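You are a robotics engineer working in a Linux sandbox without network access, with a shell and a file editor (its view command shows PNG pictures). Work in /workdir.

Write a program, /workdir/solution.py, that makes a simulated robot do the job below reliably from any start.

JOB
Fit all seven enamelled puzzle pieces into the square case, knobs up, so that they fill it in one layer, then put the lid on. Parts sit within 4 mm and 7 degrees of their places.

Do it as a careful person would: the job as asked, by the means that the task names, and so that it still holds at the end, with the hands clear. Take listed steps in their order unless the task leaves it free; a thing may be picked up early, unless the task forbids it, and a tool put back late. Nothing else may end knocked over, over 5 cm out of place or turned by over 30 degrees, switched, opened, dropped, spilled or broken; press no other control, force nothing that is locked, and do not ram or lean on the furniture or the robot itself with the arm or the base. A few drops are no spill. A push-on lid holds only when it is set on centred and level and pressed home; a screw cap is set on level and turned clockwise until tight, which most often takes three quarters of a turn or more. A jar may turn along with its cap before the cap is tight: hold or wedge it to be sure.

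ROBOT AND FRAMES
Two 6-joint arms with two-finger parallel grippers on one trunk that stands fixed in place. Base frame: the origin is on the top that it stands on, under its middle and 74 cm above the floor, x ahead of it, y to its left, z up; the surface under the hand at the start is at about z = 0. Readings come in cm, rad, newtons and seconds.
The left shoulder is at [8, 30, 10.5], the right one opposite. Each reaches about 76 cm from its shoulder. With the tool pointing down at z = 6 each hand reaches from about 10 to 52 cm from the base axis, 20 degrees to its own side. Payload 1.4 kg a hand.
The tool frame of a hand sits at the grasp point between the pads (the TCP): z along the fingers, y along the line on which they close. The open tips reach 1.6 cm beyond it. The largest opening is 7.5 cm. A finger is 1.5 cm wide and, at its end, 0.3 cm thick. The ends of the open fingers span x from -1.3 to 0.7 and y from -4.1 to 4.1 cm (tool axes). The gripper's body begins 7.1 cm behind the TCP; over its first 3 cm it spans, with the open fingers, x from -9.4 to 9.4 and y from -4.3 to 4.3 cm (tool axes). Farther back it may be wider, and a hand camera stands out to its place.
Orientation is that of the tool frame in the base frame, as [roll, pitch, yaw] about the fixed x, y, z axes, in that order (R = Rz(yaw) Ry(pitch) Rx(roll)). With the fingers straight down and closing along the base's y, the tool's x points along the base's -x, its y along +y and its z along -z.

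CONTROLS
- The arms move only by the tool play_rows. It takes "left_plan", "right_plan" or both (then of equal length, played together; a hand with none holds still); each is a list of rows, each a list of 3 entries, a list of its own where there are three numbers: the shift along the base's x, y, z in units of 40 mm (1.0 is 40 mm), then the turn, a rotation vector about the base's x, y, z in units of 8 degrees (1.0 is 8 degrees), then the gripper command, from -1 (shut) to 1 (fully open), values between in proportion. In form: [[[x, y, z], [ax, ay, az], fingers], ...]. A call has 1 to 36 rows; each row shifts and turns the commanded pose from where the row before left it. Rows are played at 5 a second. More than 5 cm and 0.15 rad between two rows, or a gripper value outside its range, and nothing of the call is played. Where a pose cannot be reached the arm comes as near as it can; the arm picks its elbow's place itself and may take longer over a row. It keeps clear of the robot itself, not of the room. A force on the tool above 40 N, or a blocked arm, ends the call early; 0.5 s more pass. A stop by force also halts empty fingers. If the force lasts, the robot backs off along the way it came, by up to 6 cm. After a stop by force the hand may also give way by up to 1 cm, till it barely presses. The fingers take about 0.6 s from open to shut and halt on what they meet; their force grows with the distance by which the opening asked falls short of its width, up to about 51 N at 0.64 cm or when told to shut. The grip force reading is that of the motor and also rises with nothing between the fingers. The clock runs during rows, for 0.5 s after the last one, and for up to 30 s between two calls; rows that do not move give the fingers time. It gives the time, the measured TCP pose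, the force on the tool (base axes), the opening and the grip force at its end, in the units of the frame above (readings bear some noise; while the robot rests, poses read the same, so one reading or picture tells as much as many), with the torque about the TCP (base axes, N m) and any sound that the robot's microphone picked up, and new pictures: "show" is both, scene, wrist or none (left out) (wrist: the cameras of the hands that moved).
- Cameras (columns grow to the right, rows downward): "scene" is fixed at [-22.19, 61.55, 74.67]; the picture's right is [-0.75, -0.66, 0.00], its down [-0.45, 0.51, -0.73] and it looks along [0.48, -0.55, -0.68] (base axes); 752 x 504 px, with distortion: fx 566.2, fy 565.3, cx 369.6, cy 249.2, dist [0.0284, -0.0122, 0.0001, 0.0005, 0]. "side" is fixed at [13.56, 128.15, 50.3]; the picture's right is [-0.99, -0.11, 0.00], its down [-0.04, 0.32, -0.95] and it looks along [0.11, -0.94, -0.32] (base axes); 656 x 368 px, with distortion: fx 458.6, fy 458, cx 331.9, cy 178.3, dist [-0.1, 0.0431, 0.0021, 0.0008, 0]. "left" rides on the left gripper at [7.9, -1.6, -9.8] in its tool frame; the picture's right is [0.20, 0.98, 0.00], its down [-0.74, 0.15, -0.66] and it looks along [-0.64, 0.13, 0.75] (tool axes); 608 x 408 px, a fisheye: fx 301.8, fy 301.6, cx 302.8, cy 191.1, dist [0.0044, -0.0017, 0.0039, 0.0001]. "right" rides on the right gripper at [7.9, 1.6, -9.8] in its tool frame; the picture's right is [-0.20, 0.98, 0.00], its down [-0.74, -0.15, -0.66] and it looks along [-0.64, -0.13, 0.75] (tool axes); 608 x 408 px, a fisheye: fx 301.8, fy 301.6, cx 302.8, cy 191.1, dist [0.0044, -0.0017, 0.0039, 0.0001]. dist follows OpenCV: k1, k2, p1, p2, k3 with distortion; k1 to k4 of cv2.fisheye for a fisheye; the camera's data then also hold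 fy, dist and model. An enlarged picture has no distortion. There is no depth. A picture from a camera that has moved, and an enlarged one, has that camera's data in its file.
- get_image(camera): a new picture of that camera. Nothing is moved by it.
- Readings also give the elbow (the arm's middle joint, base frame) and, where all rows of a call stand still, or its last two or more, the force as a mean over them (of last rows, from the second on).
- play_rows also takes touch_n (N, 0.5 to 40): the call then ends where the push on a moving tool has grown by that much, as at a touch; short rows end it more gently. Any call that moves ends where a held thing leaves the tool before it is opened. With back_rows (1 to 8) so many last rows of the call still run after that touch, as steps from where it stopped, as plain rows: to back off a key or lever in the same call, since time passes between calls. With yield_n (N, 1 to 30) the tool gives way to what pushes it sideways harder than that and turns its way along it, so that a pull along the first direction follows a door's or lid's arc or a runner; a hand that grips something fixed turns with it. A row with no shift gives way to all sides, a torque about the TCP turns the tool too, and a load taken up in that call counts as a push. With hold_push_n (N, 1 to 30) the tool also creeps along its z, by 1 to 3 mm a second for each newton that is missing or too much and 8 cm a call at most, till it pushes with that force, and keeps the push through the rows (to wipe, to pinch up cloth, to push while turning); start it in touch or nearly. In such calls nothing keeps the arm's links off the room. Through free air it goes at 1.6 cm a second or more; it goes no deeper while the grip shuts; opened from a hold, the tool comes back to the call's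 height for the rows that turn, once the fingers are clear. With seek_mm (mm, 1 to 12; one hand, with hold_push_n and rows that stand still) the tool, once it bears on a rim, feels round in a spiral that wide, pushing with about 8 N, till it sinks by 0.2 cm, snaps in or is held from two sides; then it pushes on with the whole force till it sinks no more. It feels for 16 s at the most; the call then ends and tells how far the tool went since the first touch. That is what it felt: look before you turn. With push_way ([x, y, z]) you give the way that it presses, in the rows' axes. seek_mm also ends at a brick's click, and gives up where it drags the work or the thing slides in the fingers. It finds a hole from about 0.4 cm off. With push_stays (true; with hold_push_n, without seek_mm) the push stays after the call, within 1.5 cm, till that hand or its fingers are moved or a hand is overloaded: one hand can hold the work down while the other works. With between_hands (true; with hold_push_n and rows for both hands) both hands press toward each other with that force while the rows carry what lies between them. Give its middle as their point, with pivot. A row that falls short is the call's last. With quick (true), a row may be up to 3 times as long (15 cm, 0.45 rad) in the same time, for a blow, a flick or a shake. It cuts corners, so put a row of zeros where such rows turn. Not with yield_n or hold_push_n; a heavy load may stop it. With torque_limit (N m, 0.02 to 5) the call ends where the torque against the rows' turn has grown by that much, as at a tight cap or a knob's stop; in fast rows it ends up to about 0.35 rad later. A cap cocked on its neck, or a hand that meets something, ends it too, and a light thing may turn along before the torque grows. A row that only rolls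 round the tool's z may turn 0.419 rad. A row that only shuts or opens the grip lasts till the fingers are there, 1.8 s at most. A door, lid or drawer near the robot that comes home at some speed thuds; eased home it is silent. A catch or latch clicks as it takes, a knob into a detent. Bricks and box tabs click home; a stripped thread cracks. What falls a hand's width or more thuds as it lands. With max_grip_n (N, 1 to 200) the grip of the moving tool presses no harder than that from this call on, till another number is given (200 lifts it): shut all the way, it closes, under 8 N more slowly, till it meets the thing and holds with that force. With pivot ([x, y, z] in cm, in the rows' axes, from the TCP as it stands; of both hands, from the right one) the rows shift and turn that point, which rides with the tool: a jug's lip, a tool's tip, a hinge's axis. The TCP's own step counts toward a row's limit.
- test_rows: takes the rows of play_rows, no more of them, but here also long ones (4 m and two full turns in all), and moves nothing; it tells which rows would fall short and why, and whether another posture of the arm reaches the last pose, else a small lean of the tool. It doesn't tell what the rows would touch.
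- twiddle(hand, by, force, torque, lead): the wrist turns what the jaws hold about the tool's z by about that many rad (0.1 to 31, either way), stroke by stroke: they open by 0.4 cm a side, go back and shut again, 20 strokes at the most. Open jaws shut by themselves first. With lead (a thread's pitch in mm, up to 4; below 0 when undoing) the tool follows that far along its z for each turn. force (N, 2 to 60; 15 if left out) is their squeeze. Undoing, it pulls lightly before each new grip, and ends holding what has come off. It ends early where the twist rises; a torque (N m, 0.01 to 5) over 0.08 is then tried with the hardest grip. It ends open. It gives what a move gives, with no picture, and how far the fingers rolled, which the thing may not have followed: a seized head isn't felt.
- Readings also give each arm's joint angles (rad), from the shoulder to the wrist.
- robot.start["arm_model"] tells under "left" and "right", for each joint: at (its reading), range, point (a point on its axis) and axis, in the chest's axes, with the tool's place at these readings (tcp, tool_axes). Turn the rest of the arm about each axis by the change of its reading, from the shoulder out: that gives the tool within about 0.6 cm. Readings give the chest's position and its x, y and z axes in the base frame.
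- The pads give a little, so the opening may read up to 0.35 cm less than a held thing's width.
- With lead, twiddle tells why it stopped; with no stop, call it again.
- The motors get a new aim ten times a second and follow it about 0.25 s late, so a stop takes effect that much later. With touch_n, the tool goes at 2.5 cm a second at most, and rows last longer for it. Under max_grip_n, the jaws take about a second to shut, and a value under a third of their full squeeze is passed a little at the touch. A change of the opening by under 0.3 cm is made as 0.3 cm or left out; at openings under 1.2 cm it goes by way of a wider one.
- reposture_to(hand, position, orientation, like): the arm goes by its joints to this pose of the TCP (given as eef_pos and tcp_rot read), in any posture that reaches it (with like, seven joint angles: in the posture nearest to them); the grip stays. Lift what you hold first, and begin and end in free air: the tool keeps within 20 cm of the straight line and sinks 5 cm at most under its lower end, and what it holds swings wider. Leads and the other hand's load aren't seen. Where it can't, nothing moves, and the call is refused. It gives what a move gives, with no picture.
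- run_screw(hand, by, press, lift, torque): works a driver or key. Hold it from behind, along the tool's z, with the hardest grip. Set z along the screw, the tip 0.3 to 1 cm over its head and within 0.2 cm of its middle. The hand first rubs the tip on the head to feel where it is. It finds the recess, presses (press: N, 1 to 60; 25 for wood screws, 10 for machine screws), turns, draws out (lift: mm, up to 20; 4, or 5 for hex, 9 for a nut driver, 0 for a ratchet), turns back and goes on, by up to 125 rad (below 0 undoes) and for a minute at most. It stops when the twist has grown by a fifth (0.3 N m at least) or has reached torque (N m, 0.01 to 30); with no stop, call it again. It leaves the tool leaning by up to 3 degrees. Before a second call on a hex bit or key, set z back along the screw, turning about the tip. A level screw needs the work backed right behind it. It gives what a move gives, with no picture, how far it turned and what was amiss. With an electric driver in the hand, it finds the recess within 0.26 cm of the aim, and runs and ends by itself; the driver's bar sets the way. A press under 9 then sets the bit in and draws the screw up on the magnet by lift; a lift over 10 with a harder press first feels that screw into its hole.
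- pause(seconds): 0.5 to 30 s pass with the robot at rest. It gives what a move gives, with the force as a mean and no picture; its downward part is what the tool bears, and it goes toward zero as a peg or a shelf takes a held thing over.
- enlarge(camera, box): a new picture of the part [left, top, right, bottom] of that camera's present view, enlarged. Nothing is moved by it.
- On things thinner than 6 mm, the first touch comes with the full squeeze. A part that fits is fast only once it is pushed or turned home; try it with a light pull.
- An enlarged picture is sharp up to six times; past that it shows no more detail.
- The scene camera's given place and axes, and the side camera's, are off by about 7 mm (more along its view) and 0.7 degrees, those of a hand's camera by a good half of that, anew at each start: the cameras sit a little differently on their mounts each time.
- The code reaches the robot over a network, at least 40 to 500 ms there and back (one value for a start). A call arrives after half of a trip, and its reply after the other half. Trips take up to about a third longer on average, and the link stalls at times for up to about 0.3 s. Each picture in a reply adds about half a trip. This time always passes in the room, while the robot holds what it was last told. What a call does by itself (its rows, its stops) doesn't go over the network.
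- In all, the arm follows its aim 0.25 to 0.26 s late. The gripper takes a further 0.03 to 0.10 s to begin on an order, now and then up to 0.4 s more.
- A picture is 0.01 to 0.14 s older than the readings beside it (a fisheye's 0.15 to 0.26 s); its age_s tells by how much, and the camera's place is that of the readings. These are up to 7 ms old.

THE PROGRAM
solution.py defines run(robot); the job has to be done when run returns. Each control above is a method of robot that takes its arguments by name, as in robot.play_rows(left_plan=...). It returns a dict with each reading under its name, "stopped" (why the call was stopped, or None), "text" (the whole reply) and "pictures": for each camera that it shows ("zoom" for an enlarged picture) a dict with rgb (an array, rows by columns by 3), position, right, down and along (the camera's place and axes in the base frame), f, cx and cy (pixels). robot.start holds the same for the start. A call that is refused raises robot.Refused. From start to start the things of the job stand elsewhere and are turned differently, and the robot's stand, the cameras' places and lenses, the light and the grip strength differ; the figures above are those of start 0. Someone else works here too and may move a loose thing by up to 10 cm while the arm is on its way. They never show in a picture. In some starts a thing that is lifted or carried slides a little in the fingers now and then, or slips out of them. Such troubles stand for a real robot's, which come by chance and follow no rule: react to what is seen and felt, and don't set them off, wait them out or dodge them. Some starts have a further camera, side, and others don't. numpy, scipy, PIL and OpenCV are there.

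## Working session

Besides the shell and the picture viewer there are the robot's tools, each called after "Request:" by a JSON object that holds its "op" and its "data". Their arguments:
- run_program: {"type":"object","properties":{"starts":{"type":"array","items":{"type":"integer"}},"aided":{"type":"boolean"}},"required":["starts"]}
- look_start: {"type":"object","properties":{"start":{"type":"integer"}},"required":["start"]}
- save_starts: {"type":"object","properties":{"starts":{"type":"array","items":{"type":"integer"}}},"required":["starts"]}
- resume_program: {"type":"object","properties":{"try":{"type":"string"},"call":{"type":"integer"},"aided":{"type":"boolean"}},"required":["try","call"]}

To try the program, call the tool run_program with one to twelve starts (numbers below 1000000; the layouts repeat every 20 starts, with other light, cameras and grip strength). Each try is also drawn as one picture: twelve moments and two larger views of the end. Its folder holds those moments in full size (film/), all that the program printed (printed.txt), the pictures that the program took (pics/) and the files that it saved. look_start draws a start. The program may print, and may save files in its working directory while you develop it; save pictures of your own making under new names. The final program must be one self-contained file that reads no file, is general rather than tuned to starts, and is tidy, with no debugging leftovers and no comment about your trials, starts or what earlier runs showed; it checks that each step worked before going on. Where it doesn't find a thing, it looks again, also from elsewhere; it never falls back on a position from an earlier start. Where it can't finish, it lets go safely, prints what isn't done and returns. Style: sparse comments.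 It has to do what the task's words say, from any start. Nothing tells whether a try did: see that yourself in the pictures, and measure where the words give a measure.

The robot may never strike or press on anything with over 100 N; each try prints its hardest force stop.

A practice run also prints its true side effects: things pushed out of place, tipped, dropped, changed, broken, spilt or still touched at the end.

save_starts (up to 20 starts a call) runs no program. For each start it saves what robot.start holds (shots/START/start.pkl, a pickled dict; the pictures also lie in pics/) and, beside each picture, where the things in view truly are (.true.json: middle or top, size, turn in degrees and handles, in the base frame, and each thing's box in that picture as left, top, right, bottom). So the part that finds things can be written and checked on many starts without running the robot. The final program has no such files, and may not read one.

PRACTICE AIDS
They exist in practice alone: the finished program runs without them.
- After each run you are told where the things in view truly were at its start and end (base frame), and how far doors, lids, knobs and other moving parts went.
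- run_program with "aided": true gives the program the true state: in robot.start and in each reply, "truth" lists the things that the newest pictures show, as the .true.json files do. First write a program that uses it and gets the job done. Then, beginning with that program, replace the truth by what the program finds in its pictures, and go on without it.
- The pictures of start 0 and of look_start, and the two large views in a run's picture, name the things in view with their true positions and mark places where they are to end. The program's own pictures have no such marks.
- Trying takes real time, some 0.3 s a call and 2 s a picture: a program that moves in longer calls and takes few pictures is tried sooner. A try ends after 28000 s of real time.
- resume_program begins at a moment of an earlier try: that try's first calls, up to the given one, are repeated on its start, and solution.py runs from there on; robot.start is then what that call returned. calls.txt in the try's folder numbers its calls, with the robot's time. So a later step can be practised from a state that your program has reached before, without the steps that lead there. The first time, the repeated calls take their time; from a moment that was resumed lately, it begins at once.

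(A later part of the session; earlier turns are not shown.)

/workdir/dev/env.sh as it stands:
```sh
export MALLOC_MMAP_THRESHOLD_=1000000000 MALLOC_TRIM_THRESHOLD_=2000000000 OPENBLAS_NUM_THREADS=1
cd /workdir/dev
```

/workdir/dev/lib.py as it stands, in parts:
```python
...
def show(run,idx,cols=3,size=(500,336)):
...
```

```bash
cd /workdir/dev; cat src/g_task.py; cat debug.py lib.py
```

```text
# ----------------------------------------------------------------- the job

# Joint angles of the left arm; those of the right are their mirror image.
MIRROR = {"left": np.ones(6), "right": np.array([-1, 1, 1, 1, -1, -1])}
PARKED = np.array([0, -0.4, 0.9, 1.4, 0, 0])
SURVEY = np.array([(0.3, -0.1, 1.7, 1.3, -0.9, -1.4), (0.1, -0.4, 1.5, 1.4, 0, -1.2), (-0.3, -0.1, 1.7, 1.1, 0.9, 1.9),
                   (-0.7, -0.45, 1.6, 1.4, -0.1, -1.9), (-0.1, -0.2, 1.3, 1.4, 0, -1.5), (0, -0.3, 1.5, 1.4, 0, 0),
                   (0, 0.3, 1.3, 1.4, -0.5, -1.6), (-0.3, 0.4, 1.2, 1.4, 0.6, 1.7)])


class Watcher:
    """Finds the things and keeps their poses up to date."""

    def __init__(self, robot):
        self.world = World()
        self.case, self.lid = self.world.case, self.world.lid
        self.arms = [Arm(robot, side, self.world, slice(18 * i, 18 * i + 18)) for i, side in enumerate(SHOULDER)]
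        self.fixed = [Eye(robot, name) for name in ("scene", "side") if name in robot.start["pictures"]]
        self.active = self.slots = None

    def use(self, arm):
        """Folds the other arm up, out of the way."""
        for other in self.arms:
            parked = PARKED * MIRROR[other.name]
            if other is not arm and np.abs(other.q - parked).max() > 0.1:
                other.travel(parked)
        self.active = arm

    def parts(self, thing):
        inside = self.world.seated() if thing is self.case else []
        return alone(thing.model) + [(piece.model, piece.place) for piece in inside], inside

    def track(self, picture, thing, partly=False):
        """Measures a thing anew where it is expected; False if it is not seen there."""
        parts, inside = self.parts(thing)
        solids = self.world.solids(thing, *inside)
        found = fit(picture, parts, thing.pose, solids)
        if found.quality < 0.65 or not found.good:
            found = max(found, refit(picture, parts, thing.pose, solids), key=lambda f: (f.good, f.matched))
        DEBUG.note("track", thing.model.name, found.good, found.quality, found.matched)  #D
        expected = self.world.expects(picture.eye, thing, found)
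        if not (found.good or partly and expected and found.quality > 0.45):
            return False
        if not expected:
            self.world.anchor(thing, found.pose)
        self.world.absorb(picture.eye, thing, found)
        return True

    def register(self, eye, model, found):
        """Books a fit as a thing that is missing, unless it shows one that is known."""
        def shown(thing):
            if thing.place is None and not self.parts(thing)[1]:
                found.turn_to(model, thing.pose)
            if eye in self.arms and thing.place is None:
                return self.world.expects(eye, thing, found)
            return norm(step(thing.pose, found.pose)[:2]) < 3

        kin = [thing for thing in self.world.things if thing.model is model]
        known = [thing for thing in kin if thing.sure and shown(thing)]
        missing = [thing for thing in kin if not thing.sure]
        DEBUG.note("found", eye.name, model.name, found.quality, found.pose[:3, 3], bool(known), len(missing))  #D
        if missing and not known:
            if missing[0].pose is not None and not self.parts(missing[0])[1]:
                found.turn_to(model, missing[0].pose)
            self.world.anchor(missing[0], found.pose, *((10.0, 0.5) if eye in self.arms else (2.0, 0.1)))
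            if eye in self.arms:
                self.world.absorb(eye, missing[0], found)

    def examine_frame(self, eye, T):
        close = eye.zoom(T[:3, 3] + 2 * UP, 13)
        found = refit(close, alone(LID), lifted(T, 3.2))
        if found.good:
            return self.register(eye, LID, found)
        parts, inside = self.parts(self.case)
        found = max((refit(close, parts, turned) for turned in (variants(CASE, T) if inside else [T])),
                    key=lambda f: (f.good, f.matched))
        if found.good:
            self.register(eye, CASE, found)

    def search(self, eye):
        """Looks for missing things in all that the eye sees from where it is."""
        picture = eye.look()
        for thing in self.world.others(*self.world.seated()) if eye in self.arms else []:
            if thing is not eye.held and picture.shows(apply(thing.pose, thing.model.corners)).mean() > 0.7:
                self.track(picture, thing)
        for lead in Overview(picture).frames([thing.hull() for thing in self.world.others()]):
            if not (self.case.sure and self.lid.sure):
                self.examine_frame(eye, eye.camera @ lead)
        known = [thing.hull() for thing in self.world.others(self.case)] + (self.case.solids() if self.case.sure else [])
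        for lead in Overview(picture).blobs(known):
            spot = (eye.camera @ lead)[:3, 3]
            taken = any(outside(thing.hull(), spot) < 0.3 for thing in self.world.others(self.case))
            if not taken and not all(piece.sure for piece in self.world.pieces):
                result = identify(eye.zoom(spot, 8), spot, (LARGE, MEDIUM, SMALL, SQUARE, SLANTED))
                if result:
                    self.register(eye, *result)

    def survey(self):
        """Looks over the table from more and more places until every thing is found."""
        for i, posture in enumerate(SURVEY):
            for arm in sorted(self.arms, key=lambda arm: (bool(arm.held), arm is not self.active)):
                if not self.world.missing() and (self.slots or i > 1):
                    return
                self.use(arm)
                arm.travel(posture * MIRROR[arm.name])
                self.search(arm)
            if i in (2, 5) and self.world.missing():
                self.use(None)
                for eye in self.fixed:
                    self.search(eye)
        if self.world.missing():
            raise Setback("not found: " + ", ".join(thing.model.name for thing in self.world.missing()))

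    def look_from_above(self, thing):
        """Yields pictures of the thing from one side after another."""
        H = flat(*thing.pose[:2, 3], 10, 0) @ GRASPS
        costs = {arm: strain(arm, H, 0) + LEAN_COST + 0.5 * (arm is not self.active) for arm in self.arms}
        for _ in range(4):
            arm = min(self.arms, key=lambda arm: costs[arm].min())
            best = costs[arm].argmin()
            costs[arm] += 2 * np.exp(2 * (np.cos(TURNS - TURNS[best]) - 1))
            self.use(arm)
            arm.fingers = 1.0
            arm.travel(arm.joints_for(H[best]))
            yield arm.zoom(thing.pose[:3, 3], thing.model.radius)

    def measure_seated(self, picture, piece):
        """Measures a piece in the case, where it counts as loose unless it lies in its slot; False if it is not seen."""
        solids, slot = self.world.solids(piece), self.slots[piece.slot][1]
        found = fit(picture, alone(piece.model), piece.pose, solids)
        if not found.good:
            return False
        place = inv(self.case.pose) @ found.pose
        level = self.case.pose @ flat(*place[:2, 3], PIECE_TOP, yaw_of(place))
        level = fit(picture, alone(piece.model), level, solids, spread=(1, 1, 0.002, 0.0005, 0.0005, 0.1)).pose
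        piece.pose, piece.place = level, inv(self.case.pose) @ level
        off = offset_from(piece.model, slot, piece.place)
        DEBUG.note("seated", piece.model.name, found.quality, (piece.place - slot)[:2, 3], off[5] * 57, "dz", place[2, 3] - PIECE_TOP, "tilt", tilt_of(place) * 57)  #D
        if norm(off[:2]) > 0.33 or off[5] > 0.08 or abs(place[2, 3] - PIECE_TOP) > 0.45 or tilt_of(place) > 0.1:
            self.world.doubt(piece)
            self.world.anchor(piece, found.pose)
        return True

    def inspect(self, pieces):
        """Makes sure that the pieces lie in their slots."""
        for picture in self.look_from_above(self.case):
            self.case.sure = self.track(picture, self.case)
            if not self.case.sure:
                raise Setback("the case is not seen where it stood")
            pieces = [piece for piece in pieces if not self.measure_seated(picture, piece)]
            if not pieces:
                return
        for piece in pieces:
            self.world.doubt(piece)
        raise Setback("a piece is not seen in its slot")

    def measure_hold(self, arm):
        """Measures how the held thing sits in the fingers; False if the picture does not show it."""
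        thing = arm.held
        picture = arm.zoom(thing.pose[:3, 3], thing.model.radius + 0.5)
        found = fit(picture, alone(thing.model), thing.pose)
        if found.quality < 0.65 or not found.good:
            found = max(found, refit(picture, alone(thing.model), thing.pose), key=lambda f: (f.good, f.matched))
        DEBUG.note("hold", found.good, found.quality, found.matched, step(thing.pose, found.pose) * [1, 1, 1, 57, 57, 57])  #D
        if found.good:
            arm.hold = inv(arm.hand) @ found.pose
            arm.refresh()
        return found.good

    def measure_case(self, arm, partly=False):
        picture = arm.look()
        if not self.track(picture, self.case, partly):
            self.case.sure = False
            raise Setback("the case is not seen where it stood")
        return picture


class Job(Watcher):
    def __init__(self, robot):
        super().__init__(robot)
        self.deliveries = 0
        self.inspected = self.closed = False

    def pick(self, plan):
        arm, thing = plan.arm, plan.thing
        model, planned = thing.model, thing.pose

        def above(height):
            return pose(height * thing.pose[:3, 2]) @ grasp_poses(thing.pose)[0][plan.grasp]

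        self.use(arm)
        arm.fingers = (2 * model.knob_radius + OPENING) / 3.75 - 1
        arm.travel(arm.joints_for(above(5.5)))
        for height in (model.top + 0.5, None):
            if not self.track(arm.zoom(thing.pose[:3, 3], model.radius + 1), thing):
                thing.failed.append((arm, plan.grasp))
                self.world.doubt(thing)
                self.search(arm)
                raise Setback(f"the {model.name} is not seen where it lay")
            if norm(step(planned, thing.pose) * [1, 1, 1, 10, 10, 6]) > 1.5:
                return
            if height:
                arm.settle(above(height), 0.15, 2)
        thing.failed.append((arm, plan.grasp))
        for height in (model.top + 0.5, 1.2, 0.4):
            arm.steer(above(height))
        arm.settle(above(0), 0.1, 3)
        arm.open_to(0)
        DEBUG.note("gripped", arm.width, step(arm.hand, above(0)))  #D
        arm.held, arm.hold, self.deliveries = thing, inv(GRASPS[plan.grasp[1]]), 0
        arm.follow([arm.joints_for(lifted(arm.hand, up)) for up in (1, 2.2)], pace=0.8)
        self.measure_hold(arm)

    def hand_for(self, arm, place):
        """The hand pose that puts the held thing at a place in the case's frame."""
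        return self.case.pose @ place @ inv(arm.hold)

    def align(self, arm, place, tolerance):
        """Steers by sight until the held piece is at the place; returns how far its corners are still off."""
        corners = at_height(arm.held.model.outline, 0)
        for _ in range(6):
            arm.settle(self.hand_for(arm, place), 0.6 * tolerance)
            self.measure_hold(arm)
            self.measure_case(arm, partly=True)
            off = apply(inv(self.case.pose) @ arm.held.pose, corners) - apply(place, corners)
            miss = max(norm(off[:, :2], axis=1).max(), np.abs(off[:, 2]).max() / 4)
            DEBUG.note("align", off.mean(0), miss, tolerance)  #D
            if miss < tolerance:
                break
        return miss

    def release(self, arm):
        thing, arm.held = arm.held, None
        self.world.anchor(thing, thing.pose)
        arm.open_to(2 * thing.model.knob_radius + 1.2)
        return thing

    def back_off(self, arm):
        arm.follow([arm.joints_for(lifted(arm.hand, up)) for up in (1, 2, 3)], pace=1.0)

    def insert(self, arm, slot, goal):
        piece, seated = arm.held, self.world.seated()
        arm.travel(arm.joints_for(self.hand_for(arm, flat(0, 0, PIECE_TOP + 4.6, yaw_of(goal)))))
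        self.measure_case(arm)
        final = roomiest(piece.model, pose(goal[:3, 3] * [SPREAD - 1, SPREAD - 1, 0]) @ goal, seated, 0.05, 0.1)[0]
        entry, play = roomiest(piece.model, final, seated, 0.3, 0.5)
        DEBUG.note("insert", piece.model.name, (final - goal)[:2, 3], (entry - goal)[:2, 3], play)  #D
        hover = lifted(entry, RIM - FLOOR + 0.5)
        self.measure_hold(arm)
        arm.travel(arm.joints_for(self.hand_for(arm, lifted(hover, 0.5))))
        for _ in range(3):
            if self.align(arm, hover, max(0.08, 0.5 * play)) > play + 0.15:
                break
            went_in = arm.lower(self.hand_for(arm, lifted(entry, 0.5)))
            self.world.nudged(self.case)
            if went_in:
                self.align(arm, lifted(final, 0.4), 0.1)
                arm.lower(self.hand_for(arm, lifted(final, -0.1)))
                self.release(arm)
                self.world.nudged(self.case)
                piece.slot, piece.place = slot, inv(self.case.pose) @ piece.pose
                self.back_off(arm)
                picture = self.measure_case(arm)
                unseen = [other for other in seated + [piece] if not self.measure_seated(picture, other)]
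                if piece in unseen:
                    self.inspect([piece])
                return
        raise Setback(f"the {piece.model.name} does not go into its slot")

    def set_down(self, arm, goal):
        """Stands the held thing on a free spot, board or table, from which it can be taken to the goal."""
        spots, onward = staging(self.world, self.arms, arm.held, goal)
        H = spots @ inv(arm.hold)
        H = H[(strain(arm, H, 1, 0).clip(max=30) + onward).argmin()]
        DEBUG.note("set down", arm.held.model.name, H[:3, 3])  #D
        arm.travel(arm.joints_for(lifted(H, 1.0)))
        arm.lower(lifted(H, -1.2))
        thing = self.release(arm)
        self.back_off(arm)
        if not self.track(arm.zoom(thing.pose[:3, 3], thing.model.radius + 1), thing):
            self.world.doubt(thing)

    def put_lid_on(self, arm, goal):
        """The held lid hides the case, so the case is measured from either side of it first."""
        hover = lifted(goal, 3.2)
        aside = unit(self.hand_for(arm, hover)[:3, 1] * [1, 1, 0])
        aside *= np.sign(aside @ (arm.hand - self.case.pose)[:3, 3])
        for distance in (14, 9, -9):
            arm.travel(arm.joints_for(pose(distance * aside) @ self.hand_for(arm, hover)))
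            self.measure_hold(arm)
            self.measure_case(arm, partly=distance < 14)
        arm.travel(arm.joints_for(self.hand_for(arm, hover)))
        for shift in np.r_[[(0, 0)], circle(0.3, 6)]:
            aim = pose([*shift, 0]) @ goal
            self.measure_hold(arm)
            arm.settle(self.hand_for(arm, lifted(aim, 1.1)), 0.05)
            DEBUG.truth(arm, goal)  #D
            arm.lower(self.hand_for(arm, lifted(aim, -0.3)), 0.2)
            self.measure_hold(arm)
            DEBUG.truth(arm, goal)  #D
            if self.lid_is_home(goal):
                break
        else:
            raise Setback("the lid does not go down over the case's lip")
        self.release(arm)
        self.back_off(arm)
        self.closed = self.track(arm.look(), self.lid) and self.lid_is_home(goal)
        DEBUG.truth(arm, goal)  #D

    def lid_is_home(self, goal):
        off = apply(inv(self.case.pose @ goal) @ self.lid.pose, at_height(LID.outline, 0))
        DEBUG.note("lid", off[:, 2], off.mean(0))  #D
        return off[:, 2].max() < 0.45 and norm(off.mean(0)[:2]) < 1

    def destination(self, thing):
        """The slot of a piece, and its place or the lid's in the case's frame."""
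        if thing is self.lid:
            return None, pose(LID_TOP * UP)
        taken = [piece.slot for piece in self.world.pieces]
        return next((i, place) for i, (model, place) in enumerate(self.slots) if model is thing.model and i not in taken)

    def fetch(self):
        """Picks the next thing, or else what lies in its way."""
        loose = self.world.loose()
        first = min(loose, key=lambda piece: self.destination(piece)[0], default=self.lid)
        things = self.world.lying_on(self.case)[:1] or [thing for thing in loose + [self.lid] if thing.model is first.model]
        things = [thing for thing in things if not self.world.lying_on(thing)] or self.world.lying_on(things[0])[:1]
        plan = plan_pick(self.world, self.arms, things, self.case.pose @ self.destination(things[0])[1])
        DEBUG.note("plan", plan.thing.model.name, plan.arm.name, plan.cost, plan.grasp[0], np.degrees([TURNS[plan.grasp[1]], LEANS[plan.grasp[1]]]), plan.thing.pose[:3, 3])  #D
        self.pick(plan)

    def deliver(self, arm):
        """Takes the held thing to the case or, where this grasp or the case does not allow that, sets it down."""
        self.use(arm)
        thing = arm.held
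        slot, place = self.destination(thing)
        places = variants(thing.model, place)
        costs = strain(arm, self.hand_for(arm, places), 2.4, -0.01)
        ready = not self.world.lying_on(self.case, thing) and (thing is not self.lid or self.inspected)
        self.deliveries += 1
        if not ready or np.isinf(costs.min()) or self.deliveries > 2:
            self.set_down(arm, self.case.pose @ place)
        elif thing is self.lid:
            self.put_lid_on(arm, places[costs.argmin()])
        else:
            self.inspected = False
            self.insert(arm, slot, places[costs.argmin()])

    def advance(self):
        """Does the next thing that is still to be done."""
        if self.world.missing():
            self.survey()
        self.slots = self.slots or choose_pattern(self.world, self.arms)
        holding = [arm for arm in self.arms if arm.held]
        if holding:
            self.deliver(holding[0])
        elif self.world.loose() or self.inspected:
            self.fetch()
        else:
            self.inspect(self.world.pieces)
            self.inspected = not self.world.loose()

    def work(self):
        for _ in range(70):
            try:
                self.advance()
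            except Setback as setback:
                print(f"Trying again: {setback}.")
                DEBUG.setback(setback)  #D
            if self.closed:
                break
        self.use(None)


def run(robot):
    DEBUG.begin(robot)  #D
    job = Job(robot)
    DEBUG.job = job  #D
    try:  #D
        job.work()  #D
    finally:  #D
        DEBUG.end()  #D
    job.work()  #F


import pickle, time
class _Debug:
    job=None; log=[]; lines=[]; t=0; calls=0; setbacks=0; on=False
    def begin(s,robot): s.robot=robot; s.on=True; s.log=[]; s.lines=[]; s.t0=time.time(); s.setbacks=0
    def fmt(s,a):
        if isinstance(a,(float,np.floating)): return '%.2f'%a
        if isinstance(a,np.ndarray): return '['+' '.join('%.2f'%v for v in a.ravel())+']'
        return str(a)
    def note(s,*a): s.lines.append('%6.1f p%d '%(s.t,len(s.log)-1)+' '.join(s.fmt(v) for v in a))
    def reply(s,arm,r):
        s.t=r['time']; arm.force=np.array(r[arm.name+'_force'])
        if r['stopped'] or 'reach' in r['text']: s.note('TEXT',r['stopped'],[l for l in r['text'].split('\n') if 'reach' in l])
    def picture(s,eye,data):
        if data is None: return
        d=dict(data); d['rgb']=cv2.imencode('.png',data['rgb'])[1]
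        s.log.append(dict(eye=eye.name,data=d,camera=eye.camera.copy(),solids=list(eye.solids),q=getattr(eye,'q',None),width=getattr(eye,'width',None),hand=getattr(eye,'hand',None),t=s.t,
            things=[(t.model.name,t.pose,t.sure,t.place) for t in s.job.world.things] if s.job else None,errors=s.job.world.errors.copy() if s.job else None))
    def truth(s,arm,goal):
        tr=s.robot.get_image(camera='scene').get('truth') if 'truth' in s.robot.start else None
        if not tr: return
        c=[t for t in tr if 'case' in t['name']]; l=[t for t in tr if 'enamelled lid' in t['name']]
        if c and l: s.note('TRUTH lid-case',np.array(l[0]['centre'])-c[0]['centre']-[0,0,3.25],(l[0]['yaw']-c[0]['yaw']+45)%90-45,l[0]['tilt'],'believed',step(s.job.case.pose@goal,s.job.lid.pose)*[1,1,1,57,57,57])
    def setback(s,e):
        s.note('SETBACK',e); s.setbacks+=1
        if s.setbacks>MAXSET: raise RuntimeError('too many setbacks')
    def end(s):
        s.note('END real %.0f s'%(time.time()-s.t0),'errors',(s.job.world.errors.reshape(6,6)*np.array([[57.3]*6,[57.3]*6,[1,1,1,57.3,57.3,57.3]]*2)))
        open('notes.txt','w').write('\n'.join(s.lines)+'\n'); pickle.dump(s.log,open('log.pkl','wb'))
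        print('real %.0f s, %d pictures, %d setbacks'%(time.time()-s.t0,len(s.log),s.setbacks))
DEBUG=_Debug(); MAXSET=6
import glob,pickle,time,sys
_src=''.join(open(f).read() for f in sorted(glob.glob('/workdir/dev/src/*.py')))
_src+=open('/workdir/dev/debug.py').read()
open('/tmp/all.py','w').write(_src)
exec(compile(_src,'/tmp/all.py','exec'))
np.set_printoptions(precision=2,suppress=True,linewidth=170)
NAME={'large triangle':LARGE,'medium triangle':MEDIUM,'small triangle':SMALL,'square block':SQUARE,'slanted block':SLANTED,'enamelled lid':LID,'square case':CASE}
def campose(p):
    T=np.eye(4); T[:3,:3]=Rotation.from_matrix(np.array([p['right'],p['down'],p['along']]).T).as_matrix(); T[:3,3]=p['position']; return T
def tcp(r,side): return pose(r[side+'_eef_pos'],Rotation.from_euler('xyz',r[side+'_tcp_rot']).as_rotvec())
def truth_pose(t):
    m=NAME[t['name']]; T=flat(*t['centre'],np.radians(t['yaw']))
    if m is CASE: return T@pose([0,0,-1.4])
    if m is LID: return T@pose([0,0,.35])
    c=(m.outline.min(0)+m.outline.max(0))/2
    return T@pose([-c[0],-c[1],-.1])
def draw(pic,items,scale=1):
    im=cv2.resize(pic.data['rgb'],None,fx=scale,fy=scale,interpolation=cv2.INTER_CUBIC).copy()
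    for m,T,col in items:
        O=at_height(m.outline,LEDGE if m is CASE else 0); O=np.concatenate([np.linspace(a,b,8) for a,b in zip(O,np.roll(O,-1,0))])
        cv2.polylines(im,[np.round(((pic.project(apply(T,O))+.5)*scale-.5)*16).astype(np.int32)],True,col,1,cv2.LINE_AA,4)
    return im
def montage(ims,cols,f='/tmp/m.png',size=None):
    size=size or ims[0].shape[1::-1]; ims=[cv2.resize(i,size,interpolation=cv2.INTER_AREA) for i in ims]
    while len(ims)%cols: ims.append(ims[0]*0)
    cv2.imwrite(f,np.vstack([np.hstack(ims[i:i+cols]) for i in range(0,len(ims),cols)])[...,::-1])
class FakeEye:
    def __init__(s,camera,solids=(),name='left'): s.camera,s.solids,s.name=camera,list(solids),name
MODEL={m.name:m for m in NAME.values()}
def loadlog(run): return pickle.load(open(glob.glob(f'/workdir/runs/{run}*/log.pkl')[0],'rb'))
def logpic(l):
    d=dict(l['data']); d['rgb']=cv2.imdecode(d['rgb'],1); return Picture(d,FakeEye(l['camera'],l['solids'],l['eye']))
def show(run,idx,cols=3,size=(500,336)):
    L=loadlog(run); ims=[]
    for i in idx:
        l=L[i]; p=logpic(l); im=draw(p,[(MODEL[n],T,(0,255,0) if sure else (255,0,255)) for n,T,sure,pl in l['things'] if T is not None])
        if l['hand'] is not None:
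            for c in finger_corners(l['width']):
                for uv in p.project(apply(l['hand'],c[:8])): cv2.circle(im,tuple(uv.round().astype(int).clip(-999,2000)),2,(0,255,255),-1)
        k=min(size[0]/im.shape[1],size[1]/im.shape[0]); im=cv2.resize(im,None,fx=k,fy=k,interpolation=cv2.INTER_AREA)
        o=np.zeros((size[1],size[0],3),np.uint8); o[:im.shape[0],:im.shape[1]]=im[:size[1],:size[0]]; cv2.putText(o,str(i),(4,16),0,.6,(255,255,0),2); ims.append(o)
    montage(ims,cols)
```

```bash
cd /workdir; ls runs; ls dev; cat dev/probe2.py; grep -v "expects\|track" runs/014*/notes.txt | sed -n 1,110p
```

```text
002_start14
003_start0
004_start3
005_start23
006_start14
006_start23
007_start102
007_start104
007_start105
007_start107
007_start108
007_start111
008_start43
009_start102
009_start104
009_start105
009_start107
009_start108
009_start111
010_start3
011_start3
012_start3
013_start3
014_start3
015_start3
016_start3
017_start3
018_start3
019_start3
020_start3
avg.py
base.py
boot.py
build.py
casefit.py
caseposes.pkl
debug.py
edge.py
env.sh
exp1.py
exp2.py
exp3.py
exp4.py
fitpar.py
fitpar2.py
kin.py
kin2.py
kin3.py
layouts.py
lib.py
m1.py
obs.pkl
par.pkl
poses.pkl
probe1.py
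probe2.py
scale.py
scenecam.pkl
src
t_case.py
t_det.py
t_fing.py
t_fric.py
t_fric2.py
t_fric3.py
t_plan.py
t_plan2.py
t_post.py
t_q.py
t_sec.py
t_sec2.py
t_sec3.py
t_sec4.py
t_sec5.py
t_sec6.py
t_sec7.py
tex_large.png
tex_lid.png
tex_medium.png
tex_slanted.png
tex_small.png
tex_square.png
vis0.py

def run(robot):
    DEBUG.begin(robot)
    job=Job(robot); DEBUG.job=job
    side='right'; C=[tool_pose(robot.start,side)]
    def go(Ts,rest=1,tag='',**k):
        rows=[]
        for T in Ts:
            d=step(C[0],T); C[0]=T
            rows.append([(d[:3]/4).tolist(),(np.degrees(d[3:])/8).tolist(),-1.0])
        rows+=[[[0,0,0],[0,0,0],-1.0]]*rest
        r=robot.play_rows(right_plan=rows,**k); j=np.array(r['right_joint angles'])
        T=forward(side,np.r_[j[0],j[1],j[3],j[4],np.pi/2-j[5],j[6]])
        if tag: print(tag,'%.2f'%C[0][2,3],'%.2f'%T[2,3],(T-C[0])[:2,3].round(2),r[side+'_force'],r['stopped'] or '', r['text'].split('\n')[0][:200] if k else '')
    H=flat(33,-14,11,0.3)@DOWN
    H=flat(46,-10,11,0.9)@DOWN; H=flat(20,-10,11,0.6)@DOWN
    go([forward(side,q) for q in np.linspace(inverse(side,C[0]),inverse(side,H),20)[1:]])
    go([lifted(H,-h) for h in (2,4,6,7,7.5)]); H=C[0]
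    for i in range(15): H=lifted(H,-0.25); go([H],tag='down')
    for i in range(4): H=pose([0.2,0,0])@H; go([H],tag='side')
    for i in range(10): H=lifted(H,0.3); go([H],tag='up')
    go([],rest=8,tag='push',hold_push_n=6,push_way=[0,0,-1]); go([],tag='rest'); go([lifted(C[0],0.2)],tag='up');  go([lifted(C[0],2)],tag='up')
   7.3 p1 found left case 0.77 [32.21 -0.90 -1.25] False 1
   7.3 p2 found left slanted piece 0.71 [25.51 15.49 1.88] False 1
   7.3 p4 found left small triangle 0.87 [22.20 -23.71 2.22] False 2
   7.3 p5 found left medium triangle 0.75 [45.13 12.88 1.85] False 1
   7.3 p6 found left medium triangle 0.74 [45.11 12.91 1.94] True 0
  30.0 p10 found right lid 0.99 [42.00 -32.14 4.78] False 1
  30.0 p11 found right small triangle 0.69 [23.97 -39.12 4.47] False 1
  38.4 p13 found left large triangle 0.98 [27.85 41.28 1.37] False 2
  38.4 p15 found left square 1.00 [45.99 35.17 1.66] False 1
  64.8 p19 found scene large triangle 0.97 [38.78 26.27 3.26] False 1
  64.8 p20 plan large triangle left 0.00 0 [290.00 0.00] [28.01 41.26 1.46]
  80.2 p22 gripped 1.16 [-0.02 0.04 -0.07 0.00 0.01 -0.01]
  81.7 p23 hold True 0.82 89 [-0.14 0.01 -0.04 0.17 -0.33 -0.49]
  89.8 p24 insert large triangle [-0.05 0.00] [0.09 0.00] 0.19
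  89.8 p25 hold True 0.81 91 [0.17 0.08 0.22 -0.22 -0.10 -0.21]
  96.8 p26 hold True 0.87 97 [0.00 0.01 0.01 -0.02 0.87 -0.16]
  96.8 p27 align [0.11 -0.18 0.17] 0.25 0.10
 102.3 p28 hold True 0.84 94 [-0.01 -0.01 -0.01 0.09 -0.01 -0.05]
 102.3 p29 align [0.10 0.06 0.04] 0.16 0.10
 104.8 p30 hold True 0.85 95 [-0.00 0.00 0.01 0.05 0.02 -0.04]
 104.8 p31 align [0.04 0.12 -0.01] 0.13 0.10
 110.4 p32 hold True 0.86 96 [-0.00 -0.00 -0.00 0.00 -0.04 -0.01]
 110.4 p33 align [0.00 0.08 -0.10] 0.09 0.10
 112.1 p33 lower 1.55 [-0.04 0.17 -0.07] [-1.70 4.00 -1.50]
 113.1 p33 lower 1.29 [0.07 -0.08 0.11] [0.50 -1.20 -1.40]
 114.1 p33 lower 1.03 [0.05 0.00 -0.14] [0.60 -0.70 -0.70]
 115.1 p33 lower 0.77 [0.01 -0.02 -0.06] [0.60 0.20 -1.50]
 116.1 p33 lower 0.52 [-0.01 0.07 -0.23] [0.00 0.00 -1.40]
 117.2 p33 lower 0.26 [-0.01 -0.07 0.12] [0.30 -0.80 -0.60]
 118.2 p33 lower 0.00 [-0.09 -0.00 0.16] [2.90 -6.40 0.30]
 123.2 p34 hold True 0.77 85 [-0.01 -0.00 -0.02 -0.03 -0.35 -0.04]
 123.2 p35 align [0.05 0.13 -0.00] 0.15 0.10
 126.7 p36 hold True 0.80 89 [0.00 0.00 0.01 0.03 0.20 -0.05]
 126.7 p37 align [0.08 0.01 0.11] 0.11 0.10
 130.3 p38 hold True 0.74 82 [-0.01 -0.00 -0.01 -0.00 -0.24 0.00]
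 130.3 p39 align [0.05 0.04 -0.05] 0.07 0.10
 131.9 p39 lower 0.23 [-0.01 0.03 -0.12] [0.40 0.00 0.30]
 133.0 p39 lower 0.00 [0.03 0.05 -0.22] [0.80 -2.70 1.30]
 136.0 p40 seated large triangle 0.83 [-0.08 -0.05] 0.63 dz 0.09 tilt 2.08
 136.0 p40 plan large triangle left 0.03 0 [50.00 7.00] [38.78 26.27 3.26]
 144.3 p41 plan large triangle left 0.03 0 [50.00 7.00] [37.74 24.31 2.31]
 154.6 p43 gripped 1.16 [-0.00 0.02 0.11 0.01 -0.00 0.00]
 156.1 p44 hold True 0.79 101 [-0.14 0.09 0.10 0.36 -0.08 0.43]
 159.3 p45 insert large triangle [-0.00 -0.05] [0.08 0.01] 0.11
 159.3 p46 hold True 0.88 113 [-0.05 -0.12 0.17 0.04 -0.36 -0.09]
 166.5 p47 hold True 0.88 114 [0.00 0.01 -0.02 0.10 0.05 0.03]
 166.5 p48 align [0.01 -0.26 0.22] 0.27 0.08
 172.1 p49 hold True 0.90 116 [-0.01 -0.03 0.03 0.11 0.03 0.01]
 172.1 p50 align [-0.06 -0.12 -0.00] 0.18 0.08
 177.8 p51 hold True 0.90 116 [-0.01 -0.03 0.03 -0.05 0.01 0.02]
 177.8 p52 align [0.02 -0.02 0.09] 0.03 0.08
 179.4 p52 lower 1.70 [-0.01 0.01 -0.22] [0.70 -0.70 -1.00]
 180.4 p52 lower 1.42 [0.03 -0.04 -0.07] [0.20 -0.30 -0.90]
 181.4 p52 lower 1.14 [0.02 -0.02 0.04] [0.10 -0.80 -0.80]
 182.4 p52 lower 0.85 [0.03 -0.01 -0.12] [-1.20 0.90 -0.90]
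 183.5 p52 lower 0.57 [0.03 -0.03 -0.01] [-0.30 1.40 -2.10]
 184.5 p52 lower 0.28 [-0.05 0.03 0.23] [0.50 -1.30 -1.90]
 185.5 p52 lower 0.00 [-0.05 0.02 -0.02] [1.30 -1.20 -1.00]
 190.6 p53 hold True 0.93 120 [-0.00 -0.01 0.01 -0.07 0.26 0.09]
 190.6 p54 align [0.03 0.01 0.05] 0.03 0.10
 192.1 p54 lower 0.27 [0.06 0.03 -0.25] [0.80 -0.40 -1.10]
 193.1 p54 lower 0.00 [-0.01 0.01 -0.24] [1.40 -1.40 -0.90]
 196.4 p55 seated large triangle 0.83 [-0.07 -0.02] 0.93 dz -0.01 tilt 0.99
 196.4 p55 seated large triangle 0.93 [0.06 -0.04] 0.13 dz 0.03 tilt 0.41
 196.4 p55 plan medium triangle left 0.01 1 [260.00 0.00] [44.95 14.18 1.97]
 210.3 p57 gripped 1.13 [-0.02 0.03 -0.10 -0.00 0.00 0.00]
 211.8 p58 hold True 0.69 74 [0.00 -0.08 -0.06 0.40 2.09 -0.08]
 214.5 p59 insert medium triangle [0.06 0.06] [-0.20 -0.20] 0.31
 214.5 p60 hold True 0.57 62 [0.02 -0.02 -0.05 -0.92 -0.91 -0.16]
 219.7 p61 hold True 0.65 70 [-0.00 0.00 0.00 0.03 0.30 -0.11]
 219.7 p62 align [0.09 0.21 0.09] 0.27 0.15
 221.5 p63 hold True 0.63 68 [0.00 0.02 0.04 -0.00 0.00 0.02]
 221.5 p64 align [0.15 0.14 0.10] 0.22 0.15
 223.3 p65 hold True 0.66 71 [0.01 -0.00 0.04 0.13 -0.02 0.03]
 223.3 p66 align [0.10 -0.00 0.13] 0.10 0.15
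 224.8 p66 lower 1.74 [0.08 0.16 0.13] [0.30 -0.70 -1.00]
 225.8 p66 lower 1.45 [-0.02 0.04 -0.00] [0.70 -0.40 0.00]
 226.8 p66 lower 1.16 [0.14 -0.03 0.43] [1.00 -1.00 0.10]
 227.9 p66 lower 0.87 [-0.06 0.07 -0.08] [-1.30 0.30 -1.70]
 228.9 p66 lower 0.58 [0.02 0.00 -0.18] [-0.40 -1.50 -0.30]
 229.9 p66 lower 0.29 [0.06 0.02 -0.06] [0.10 -0.30 -0.20]
 230.9 p66 lower 0.00 [-0.04 0.02 -0.09] [-3.90 3.60 -1.40]
 231.9 p67 hold True 0.61 65 [-0.01 -0.02 0.00 -0.03 -0.06 0.06]
 231.9 p68 align [-0.01 0.18 0.02] 0.20 0.10
 235.8 p69 hold True 0.62 66 [-0.00 0.01 0.01 -0.02 -0.07 0.02]
 235.8 p70 align [0.05 0.10 0.07] 0.13 0.10
 241.6 p71 hold True 0.58 62 [-0.01 -0.00 -0.00 -0.06 0.17 0.01]
 241.6 p72 align [0.03 0.14 -0.05] 0.15 0.10
 244.7 p73 hold True 0.59 63 [-0.00 0.00 0.00 0.00 -0.03 -0.00]
 244.7 p74 align [0.04 0.11 0.08] 0.13 0.10
 246.9 p75 hold True 0.59 63 [-0.00 0.00 -0.00 -0.02 -0.02 0.01]
 246.9 p76 align [0.05 0.09 0.10] 0.11 0.10
 253.1 p77 hold True 0.60 65 [-0.00 0.00 0.01 -0.07 0.37 -0.05]
 253.1 p78 align [0.06 -0.01 0.03] 0.07 0.10
 255.0 p78 lower 0.26 [0.03 0.15 -0.28] [0.00 -0.10 1.50]
 256.0 p78 lower 0.00 [-0.00 0.07 -0.49] [1.00 -1.50 4.00]
 269.4 p81 seated medium triangle 0.78 [0.08 -0.27] 0.36 dz 0.08 tilt 1.60
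 269.4 p81 plan slanted piece left 0.00 0 [190.00 0.00] [25.50 16.72 2.48]
 282.9 p83 gripped 1.13 [0.02 0.02 0.02 0.00 -0.00 0.00]
 284.3 p84 hold True 0.60 49 [0.00 -0.01 0.15 0.87 0.85 0.32]
 288.3 p85 insert slanted piece [-0.11 0.01] [-0.09 -0.07] 0.10
 288.3 p86 hold True 0.82 66 [0.04 0.00 -0.03 -0.05 -1.94 -0.82]
 293.4 p87 hold True 0.83 67 [0.00 0.00 -0.03 -0.81 0.60 -0.01]
 293.4 p88 align [-0.02 -0.01 0.04] 0.03 0.08
 295.0 p88 lower 1.67 [-0.01 -0.00 -0.24] [-0.20 -0.10 -1.10]
 296.0 p88 lower 1.39 [0.02 0.16 -0.25] [-0.60 -0.30 -0.20]
 297.0 p88 lower 1.11 [0.01 0.03 -0.12] [0.30 0.10 -0.60]
 298.1 p88 lower 0.84 [0.01 0.03 0.03] [0.10 -0.80 -0.20]
 299.1 p88 lower 0.56 [-0.07 -0.05 -0.02] [0.20 -0.70 0.00]
 300.1 p88 lower 0.28 [0.03 -0.01 0.17] [1.00 -0.70 -1.10]
```

```bash
cd /workdir; for d in $(ls -d runs/01[5-9]* 2>/dev/null); do echo == $d; head -c 5000 $d/printed.txt; done
```

```text
== runs/015_start3
Traceback (most recent call last):
  File "solution.py", line 1430, in run
    q=q0+inc*rng.normal(size=6)*8; go([q],tag='rand',rest=1+2*(i%2))
                                   ~~^^^^^^^^^^^^^^^^^^^^^^^^^^^^^^^
  File "solution.py", line 1420, in go
    r=robot.play_rows(right_plan=rows)
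Refused: row 1 steps farther than a row can; nothing moved
== runs/016_start3
Traceback (most recent call last):
  File "solution.py", line 1430, in run
    q=q0+inc*rng.uniform(-9,9,size=6); go([q],tag='rand',rest=1+2*(i%2))
                                       ~~^^^^^^^^^^^^^^^^^^^^^^^^^^^^^^^
  File "solution.py", line 1420, in go
    r=robot.play_rows(right_plan=rows)
Refused: row 1 steps farther than a row can; nothing moved
== runs/017_start3
== runs/018_start3
== runs/019_start3
```

```bash
cd /workdir; cat runs/020*/printed.txt; cat dev/t_fric3.py; grep -n "seated\|SETBACK\|insert\|plan" runs/014*/notes.txt | sed -n 14,120p | cut -c1-150
```

```text
down 3.25 3.53 [ 0.02 -0.05] [0.6, -0.1, 0.7]  
down 3.00 3.23 [0.06 0.  ] [-0.3, 0.1, 1.5]  
down 2.75 2.98 [0.01 0.03] [1.5, 0.1, 0.6]  
down 2.50 2.75 [-0.04 -0.03] [-0.2, 0.7, 2.2]  
down 2.25 2.47 [-0.01  0.01] [0.5, 0.3, 0.3]  
down 2.00 2.22 [0.01 0.03] [1.2, 0.6, 0.5]  
down 1.75 1.98 [-0.03  0.06] [0.6, 0.2, 0.4]  
down 1.50 1.80 [-0.   0.1] [0.7, -0.1, 1.0]  
down 1.25 1.70 [0.   0.11] [1.1, 0.6, 3.8]  
down 1.00 1.67 [-0.04  0.05] [1.6, 0.9, 5.4]  
down 0.75 1.66 [-0.01  0.09] [1.3, 1.3, 8.2]  
down 0.50 1.66 [-0.01  0.09] [1.4, 0.8, 9.0]  
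down 0.25 1.66 [-0.01  0.09] [0.8, 1.0, 11.4]  
down 0.00 1.65 [0.   0.11] [0.6, 0.5, 12.7]  
down -0.25 1.62 [0.   0.03] [1.0, 0.3, 17.8]  
side -0.25 1.62 [-0.16 -0.  ] [0.2, 0.2, 15.2]  
side -0.25 1.62 [-0.35 -0.01] [-0.8, -0.9, 13.5]  
side -0.25 1.60 [-0.49 -0.03] [-2.4, -1.3, 13.9]  
side -0.25 1.65 [-0.65  0.03] [-2.8, -0.1, 13.6]  
up 0.05 1.61 [-0.66 -0.04] [-3.3, -0.8, 11.1]  
up 0.35 1.65 [-0.57 -0.01] [-3.1, -0.9, 8.9]  
up 0.65 1.66 [-0.6  -0.05] [-4.1, -1.6, 5.9]  
up 0.95 1.66 [-0.6  -0.05] [-1.8, -0.9, 5.7]  
up 1.25 1.71 [-0.62 -0.07] [-2.6, -1.3, 2.3]  
up 1.55 1.77 [-0.52 -0.08] [-2.2, -1.8, -0.4]  
up 1.85 1.81 [-0.34  0.01] [-1.0, 0.2, -1.1]  
up 2.15 2.09 [-0.19  0.19] [-1.0, -0.5, -1.7]  
up 2.45 2.20 [-0.37  0.05] [-0.1, 0.4, -1.0]  
up 2.75 2.53 [-0.21  0.07] [-0.6, 0.8, -0.5]  
push 2.75 1.70 [-0.24  0.19] [0.1, 0.2, 6.7]  time: 38.1
rest 2.75 1.70 [-0.24  0.19] [0.3, 1.3, 5.4]  
up 2.95 1.70 [-0.24  0.19] [-0.3, 0.6, 3.9]  
up 4.95 2.94 [-0.31  0.03] [-0.2, 0.0, -0.8]  
from lib import *
o=pickle.load(open(sorted(glob.glob('/workdir/runs/*/fric.pkl'))[-1],'rb'))
st=pickle.load(open('/workdir/shots/3/start.pkl','rb')); mount=inv(tcp(st,'right'))@campose(st['pictures']['right'])
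L=flat(41.8,-32.1,4.3,np.radians(7)); first=True; K=[1,1,1,57,57,57]
for tag,C,T,j,F,p in o:
    s='%5s read-cmd %s'%(tag,step(C,T)*K)
    q=inverse('right',T); s+=' ik-joint %s'%np.degrees([q[0]-j[0],q[1]-j[1],q[2]-j[3]])
    if p is not None:
        cam=campose(p); s+=' cam-read %s'%(step(T,cam@inv(mount))*K)[:3]
        pic=Picture(p,FakeEye(cam,hand_solids(T,7.5)))
        if first: L=refit(pic,alone(LID),L).pose; first=False
        f=fit(pic,alone(LID),L); true=L@inv(f.pose)@cam@inv(mount); s+=' vis-read %s %.2f'%((step(T,true)*K)[:3],f.quality)
    print(s)
210: 315.2 p93 seated large triangle 0.87 [-0.06 -0.01] 1.09 dz 0.07 tilt 0.34
211: 315.2 p93 seated large triangle 0.99 [0.04 -0.04] 0.04 dz -0.09 tilt 0.45
212: 315.2 p93 seated slanted piece 0.88 [-0.04 0.00] 0.36 dz -0.02 tilt 2.24
213: 315.2 p93 plan small triangle right 0.00 0 [40.00 0.00] [22.55 -22.64 2.25]
216: 325.2 p96 SETBACK the small triangle is not seen where it lay
223: 344.7 p100 plan small triangle right 0.00 0 [40.00 0.00] [24.03 -38.68 4.27]
226: 355.5 p101 plan small triangle right 0.00 0 [40.00 0.00] [22.71 -39.65 3.33]
235: 376.8 p105 insert small triangle [0.05 -0.08] [0.03 -0.08] 0.07
261: 408.2 p118 SETBACK the small triangle does not go into its slot
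264: 410.4 p119 insert small triangle [0.05 -0.08] [0.03 -0.08] 0.07
324: 489.5 p145 seated large triangle 0.91 [0.02 -0.05] 0.03 dz 0.06 tilt 0.92
325: 489.5 p145 seated small triangle 0.69 [-0.01 -0.08] 0.83 dz 0.25 tilt 1.75
326: 489.5 p145 plan square left 0.02 0 [60.00 7.00] [46.03 35.11 2.40]
335: 515.7 p149 insert square [-0.04 -0.10] [-0.04 -0.10] 0.04
372: 562.1 p163 seated large triangle 0.97 [-0.07 -0.01] 0.93 dz -0.17 tilt 0.44
373: 562.1 p163 seated large triangle 0.98 [0.02 -0.03] 0.01 dz -0.03 tilt 0.84
374: 562.1 p163 seated slanted piece 0.63 [-0.04 0.02] 0.84 dz -0.15 tilt 2.27
375: 562.1 p163 seated small triangle 0.81 [-0.03 -0.05] 0.59 dz 0.40 tilt 0.71
376: 562.1 p163 seated square 0.90 [0.02 -0.08] 0.26 dz 0.30 tilt 0.22
377: 562.1 p163 plan small triangle right 0.01 0 [290.00 0.00] [21.85 -23.11 2.13]
386: 585.4 p167 insert small triangle [0.00 0.01] [-0.02 -0.03] 0.10
440: 661.4 p192 SETBACK the small triangle does not go into its slot
443: 663.5 p193 insert small triangle [0.00 0.01] [-0.02 -0.03] 0.10
480: 712.3 p207 seated large triangle 0.84 [-0.08 -0.01] 1.17 dz -0.02 tilt 1.23
481: 712.3 p207 seated large triangle 0.78 [0.02 0.01] 0.33 dz 0.03 tilt 2.46
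482: 712.3 p207 seated medium triangle 0.68 [0.03 -0.17] 0.68 dz -0.18 tilt 1.46
483: 712.3 p207 seated slanted piece 0.80 [-0.08 0.07] 0.26 dz -0.32 tilt 1.42
484: 712.3 p207 seated square 1.00 [0.04 -0.12] 0.74 dz 0.20 tilt 0.26
485: 712.3 p207 seated small triangle 0.84 [0.12 0.07] 0.87 dz 0.35 tilt 1.03
488: 717.7 p208 seated large triangle 0.78 [-0.06 -0.01] 1.19 dz 0.01 tilt 1.05
489: 717.7 p208 seated large triangle 0.86 [0.02 -0.00] 0.13 dz 0.03 tilt 0.77
490: 717.7 p208 seated medium triangle 0.66 [0.04 -0.17] 0.45 dz -0.08 tilt 1.09
491: 717.7 p208 seated slanted piece 0.90 [-0.08 0.07] 0.17 dz -0.05 tilt 1.30
492: 717.7 p208 seated square 0.77 [0.03 -0.14] 0.90 dz 0.50 tilt 0.52
495: 724.4 p209 seated small triangle 0.75 [-0.03 -0.01] 0.70 dz 0.24 tilt 0.68
498: 733.8 p210 seated small triangle 0.95 [0.14 0.08] 1.08 dz 0.28 tilt 1.31
499: 733.8 p210 plan square right 0.00 0 [140.00 0.00] [35.01 -2.35 3.20]
508: 762.1 p214 insert square [-0.00 -0.06] [-0.00 -0.06] 0.05
532: 794.5 p222 seated large triangle 0.99 [-0.06 -0.01] 1.07 dz -0.12 tilt 0.75
533: 794.5 p222 seated large triangle 0.98 [-0.02 -0.01] 0.17 dz -0.18 tilt 0.70
534: 794.5 p222 seated small triangle 0.81 [0.12 0.09] 1.11 dz 0.34 tilt 1.61
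535: 794.5 p222 seated small triangle 0.88 [0.09 -0.05] 2.56 dz 0.32 tilt 1.27
536: 794.5 p222 seated square 1.00 [0.10 -0.19] 0.39 dz 0.13 tilt 0.29
539: 799.2 p223 seated large triangle 0.75 [-0.06 0.01] 1.17 dz -0.05 tilt 0.91
540: 799.2 p223 seated large triangle 0.87 [-0.01 -0.00] 0.00 dz -0.02 tilt 1.17
541: 799.2 p223 seated medium triangle 0.72 [0.04 -0.16] 0.43 dz -0.11 tilt 0.85
542: 799.2 p223 seated slanted piece 0.90 [-0.08 0.07] 0.19 dz -0.09 tilt 1.11
543: 799.2 p223 seated square 0.86 [0.12 -0.21] 0.16 dz 0.56 tilt 1.06
546: 804.5 p224 seated small triangle 0.72 [0.07 -0.09] 0.26 dz 0.23 tilt 0.60
549: 813.4 p225 seated small triangle 0.99 [0.13 0.09] 1.14 dz 0.27 tilt 0.92
550: 813.4 p225 plan square right 0.00 0 [320.00 0.00] [34.97 -2.28 3.26]
559: 834.2 p229 insert square [0.02 -0.06] [0.02 -0.08] 0.08
645: 934.2 p267 seated large triangle 0.90 [-0.07 0.01] 1.10 dz -0.03 tilt 0.54
646: 934.2 p267 seated large triangle 0.97 [-0.03 -0.00] 0.19 dz -0.13 tilt 0.54
647: 934.2 p267 seated slanted piece 0.85 [-0.10 0.04] 1.24 dz -0.07 tilt 1.57
648: 934.2 p267 seated small triangle 0.66 [0.06 -0.08] 0.35 dz 0.54 tilt 3.23
649: 934.2 p267 seated square 0.95 [0.12 -0.09] 0.04 dz 0.17 tilt 0.90
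650: 934.2 p267 plan small triangle right 0.00 0 [220.00 0.00] [37.81 -5.82 3.23]
659: 956.0 p271 insert small triangle [0.05 -0.08] [0.05 -0.08] 0.06
697:1003.0 p285 seated large triangle 0.91 [-0.05 0.02] 0.77 dz -0.04 tilt 0.71
698:1003.0 p285 seated large triangle 0.97 [-0.04 -0.03] 0.10 dz -0.17 tilt 0.39
699:1003.0 p285 seated square 0.99 [0.12 -0.09] 0.39 dz 0.21 tilt 1.31
700:1003.0 p285 seated small triangle 0.89 [0.06 -0.07] 0.34 dz 0.11 tilt 0.82
703:1008.5 p286 seated large triangle 0.78 [-0.06 0.02] 0.93 dz -0.06 tilt 0.82
704:1008.5 p286 seated large triangle 0.85 [-0.04 -0.02] 0.03 dz -0.01 tilt 1.32
705:1008.5 p286 seated medium triangle 0.66 [0.06 -0.17] 0.30 dz -0.08 tilt 0.82
706:1008.5 p286 seated slanted piece 0.91 [-0.05 0.07] 0.03 dz -0.07 tilt 1.42
707:1008.5 p286 seated square 0.70 [0.11 -0.10] 0.34 dz 0.66 tilt 1.44
710:1016.7 p287 seated small triangle 0.55 [0.08 -0.08] 0.24 dz 0.22 tilt 0.58
713:1026.6 p288 seated small triangle 0.97 [0.14 0.08] 1.37 dz 0.29 tilt 1.01
714:1026.6 p288 plan square left 0.02 0 [240.00 7.00] [35.00 -2.21 3.36]
723:1048.8 p292 insert square [0.04 -0.04] [0.04 -0.12] 0.10
744:1073.2 p298 seated large triangle 0.93 [-0.08 0.02] 0.97 dz -0.26 tilt 0.69
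745:1073.2 p298 seated large triangle 0.98 [-0.04 -0.01] 0.07 dz -0.22 tilt 0.64
746:1073.2 p298 seated slanted piece 0.57 [-0.03 0.06] 0.42 dz -0.30 tilt 1.86
747:1073.2 p298 seated small triangle 0.82 [0.05 -0.07] 0.13 dz 0.40 tilt 0.58
748:1073.2 p298 seated square 0.94 [0.08 -0.00] 0.19 dz 0.25 tilt 0.45
751:1080.8 p299 seated large triangle 0.85 [-0.07 -0.00] 0.82 dz 0.01 tilt 0.97
752:1080.8 p299 seated large triangle 0.98 [-0.05 -0.02] 0.02 dz -0.21 tilt 0.37
753:1080.8 p299 seated slanted piece 0.53 [-0.04 0.05] 0.10 dz 0.04 tilt 1.44
754:1080.8 p299 seated small triangle 0.91 [0.14 0.08] 1.36 dz 0.29 tilt 1.48
755:1080.8 p299 seated small triangle 0.81 [0.04 -0.06] 0.52 dz 0.27 tilt 0.41
756:1080.8 p299 seated square 0.99 [0.10 -0.00] 0.20 dz 0.31 tilt 0.92
759:1087.5 p300 seated medium triangle 0.63 [0.06 -0.16] 0.25 dz -0.04 tilt 1.62
760:1087.5 p300 plan lid right 0.00 0 [300.00 0.00] [40.45 -32.76 3.30]
```

```bash
cd /workdir/dev; . ./env.sh; cat t_sec7.py; python - <<'E'
from lib import *
show('014',[286,287,288,299,300,105,106,167,271],cols=3,size=(560,400))
E
```

```text
from lib import *
from scipy.optimize import least_squares
views=[[Picture(d,FakeEye(c)) for d,c in v] for v in pickle.load(open('/tmp/views2.pkl','rb'))]
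T=flat(-0.04,-4.19,2.7,np.radians(0.4))
def measure(T):
    out=[]
    for i,v in enumerate(views[:7]):
        p=v[2]; pts,tan,sh,w,vis=LARGE.contours(p,T,0.03,[])
        for j in np.flatnonzero(w>0.6): out.append((i,j,*apply(T,pts[j:j+1]+sh[j:j+1])[0]))
    return np.array(out)
n=len(LARGE.points); rim=outside(LARGE.solids[0],LARGE.points-UP/2)>-0.2
rim&=np.arange(n)<np.flatnonzero(~rim)[0]
leaf=LARGE.telling&~rim; pet=~LARGE.telling
print(rim.sum(),leaf.sum(),pet.sum())
for it in range(3):
    o=measure(T); I=o[:,0].astype(int); J=o[:,1].astype(int); E=np.array([v[0].pose[:3,3] for v in views])[I]
    def f(x):
        T=flat(*x[:4]); z=x[2]+x[9]*rim[J]; P=E+(o[:,2:]-E)*((z-E[:,2])/(o[:,4]-E[:,2]))[:,None]; P=apply(inv(T),P)
        M=LARGE.points[J]*(1+x[5]*leaf[J]+x[6]*pet[J])[:,None]
        return ((P-M)*LARGE.normals[J]).sum(1)-x[4]*rim[J]-x[7]*leaf[J]-x[8]*pet[J]
    s=least_squares(f,np.r_[T[:3,3],yaw_of(T),np.zeros(6)],loss='soft_l1',f_scale=0.01); x=s.x; T=flat(*x[:4])
    np.set_printoptions(precision=4); print(x,np.median(np.abs(s.fun)))
ims=[]
for i in (0,1,4,5):
    g=grid(3.2,0.01)[:500]+[4.2,-0.3,0]; p=views[i][2]
    best=max(views[i][1:],key=lambda p:p.data['f']*p.shows(apply(T,np.array([[6.5,-2.9,0],[3,0,0]]))).all())
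    im=sample(best.data['rgb'],best.project(apply(T,g.reshape(-1,3))).reshape(500,-1,2)).copy()
    for O,c in ((LARGE.outline,(0,255,0)),(inset(LARGE.outline,.16),(255,0,0))):
        cv2.polylines(im,[np.round((O-g[0,0,:2])*100*16).astype(np.int32)],True,c,1,cv2.LINE_AA,4)
    ims.append(im)
montage(ims,2)
```

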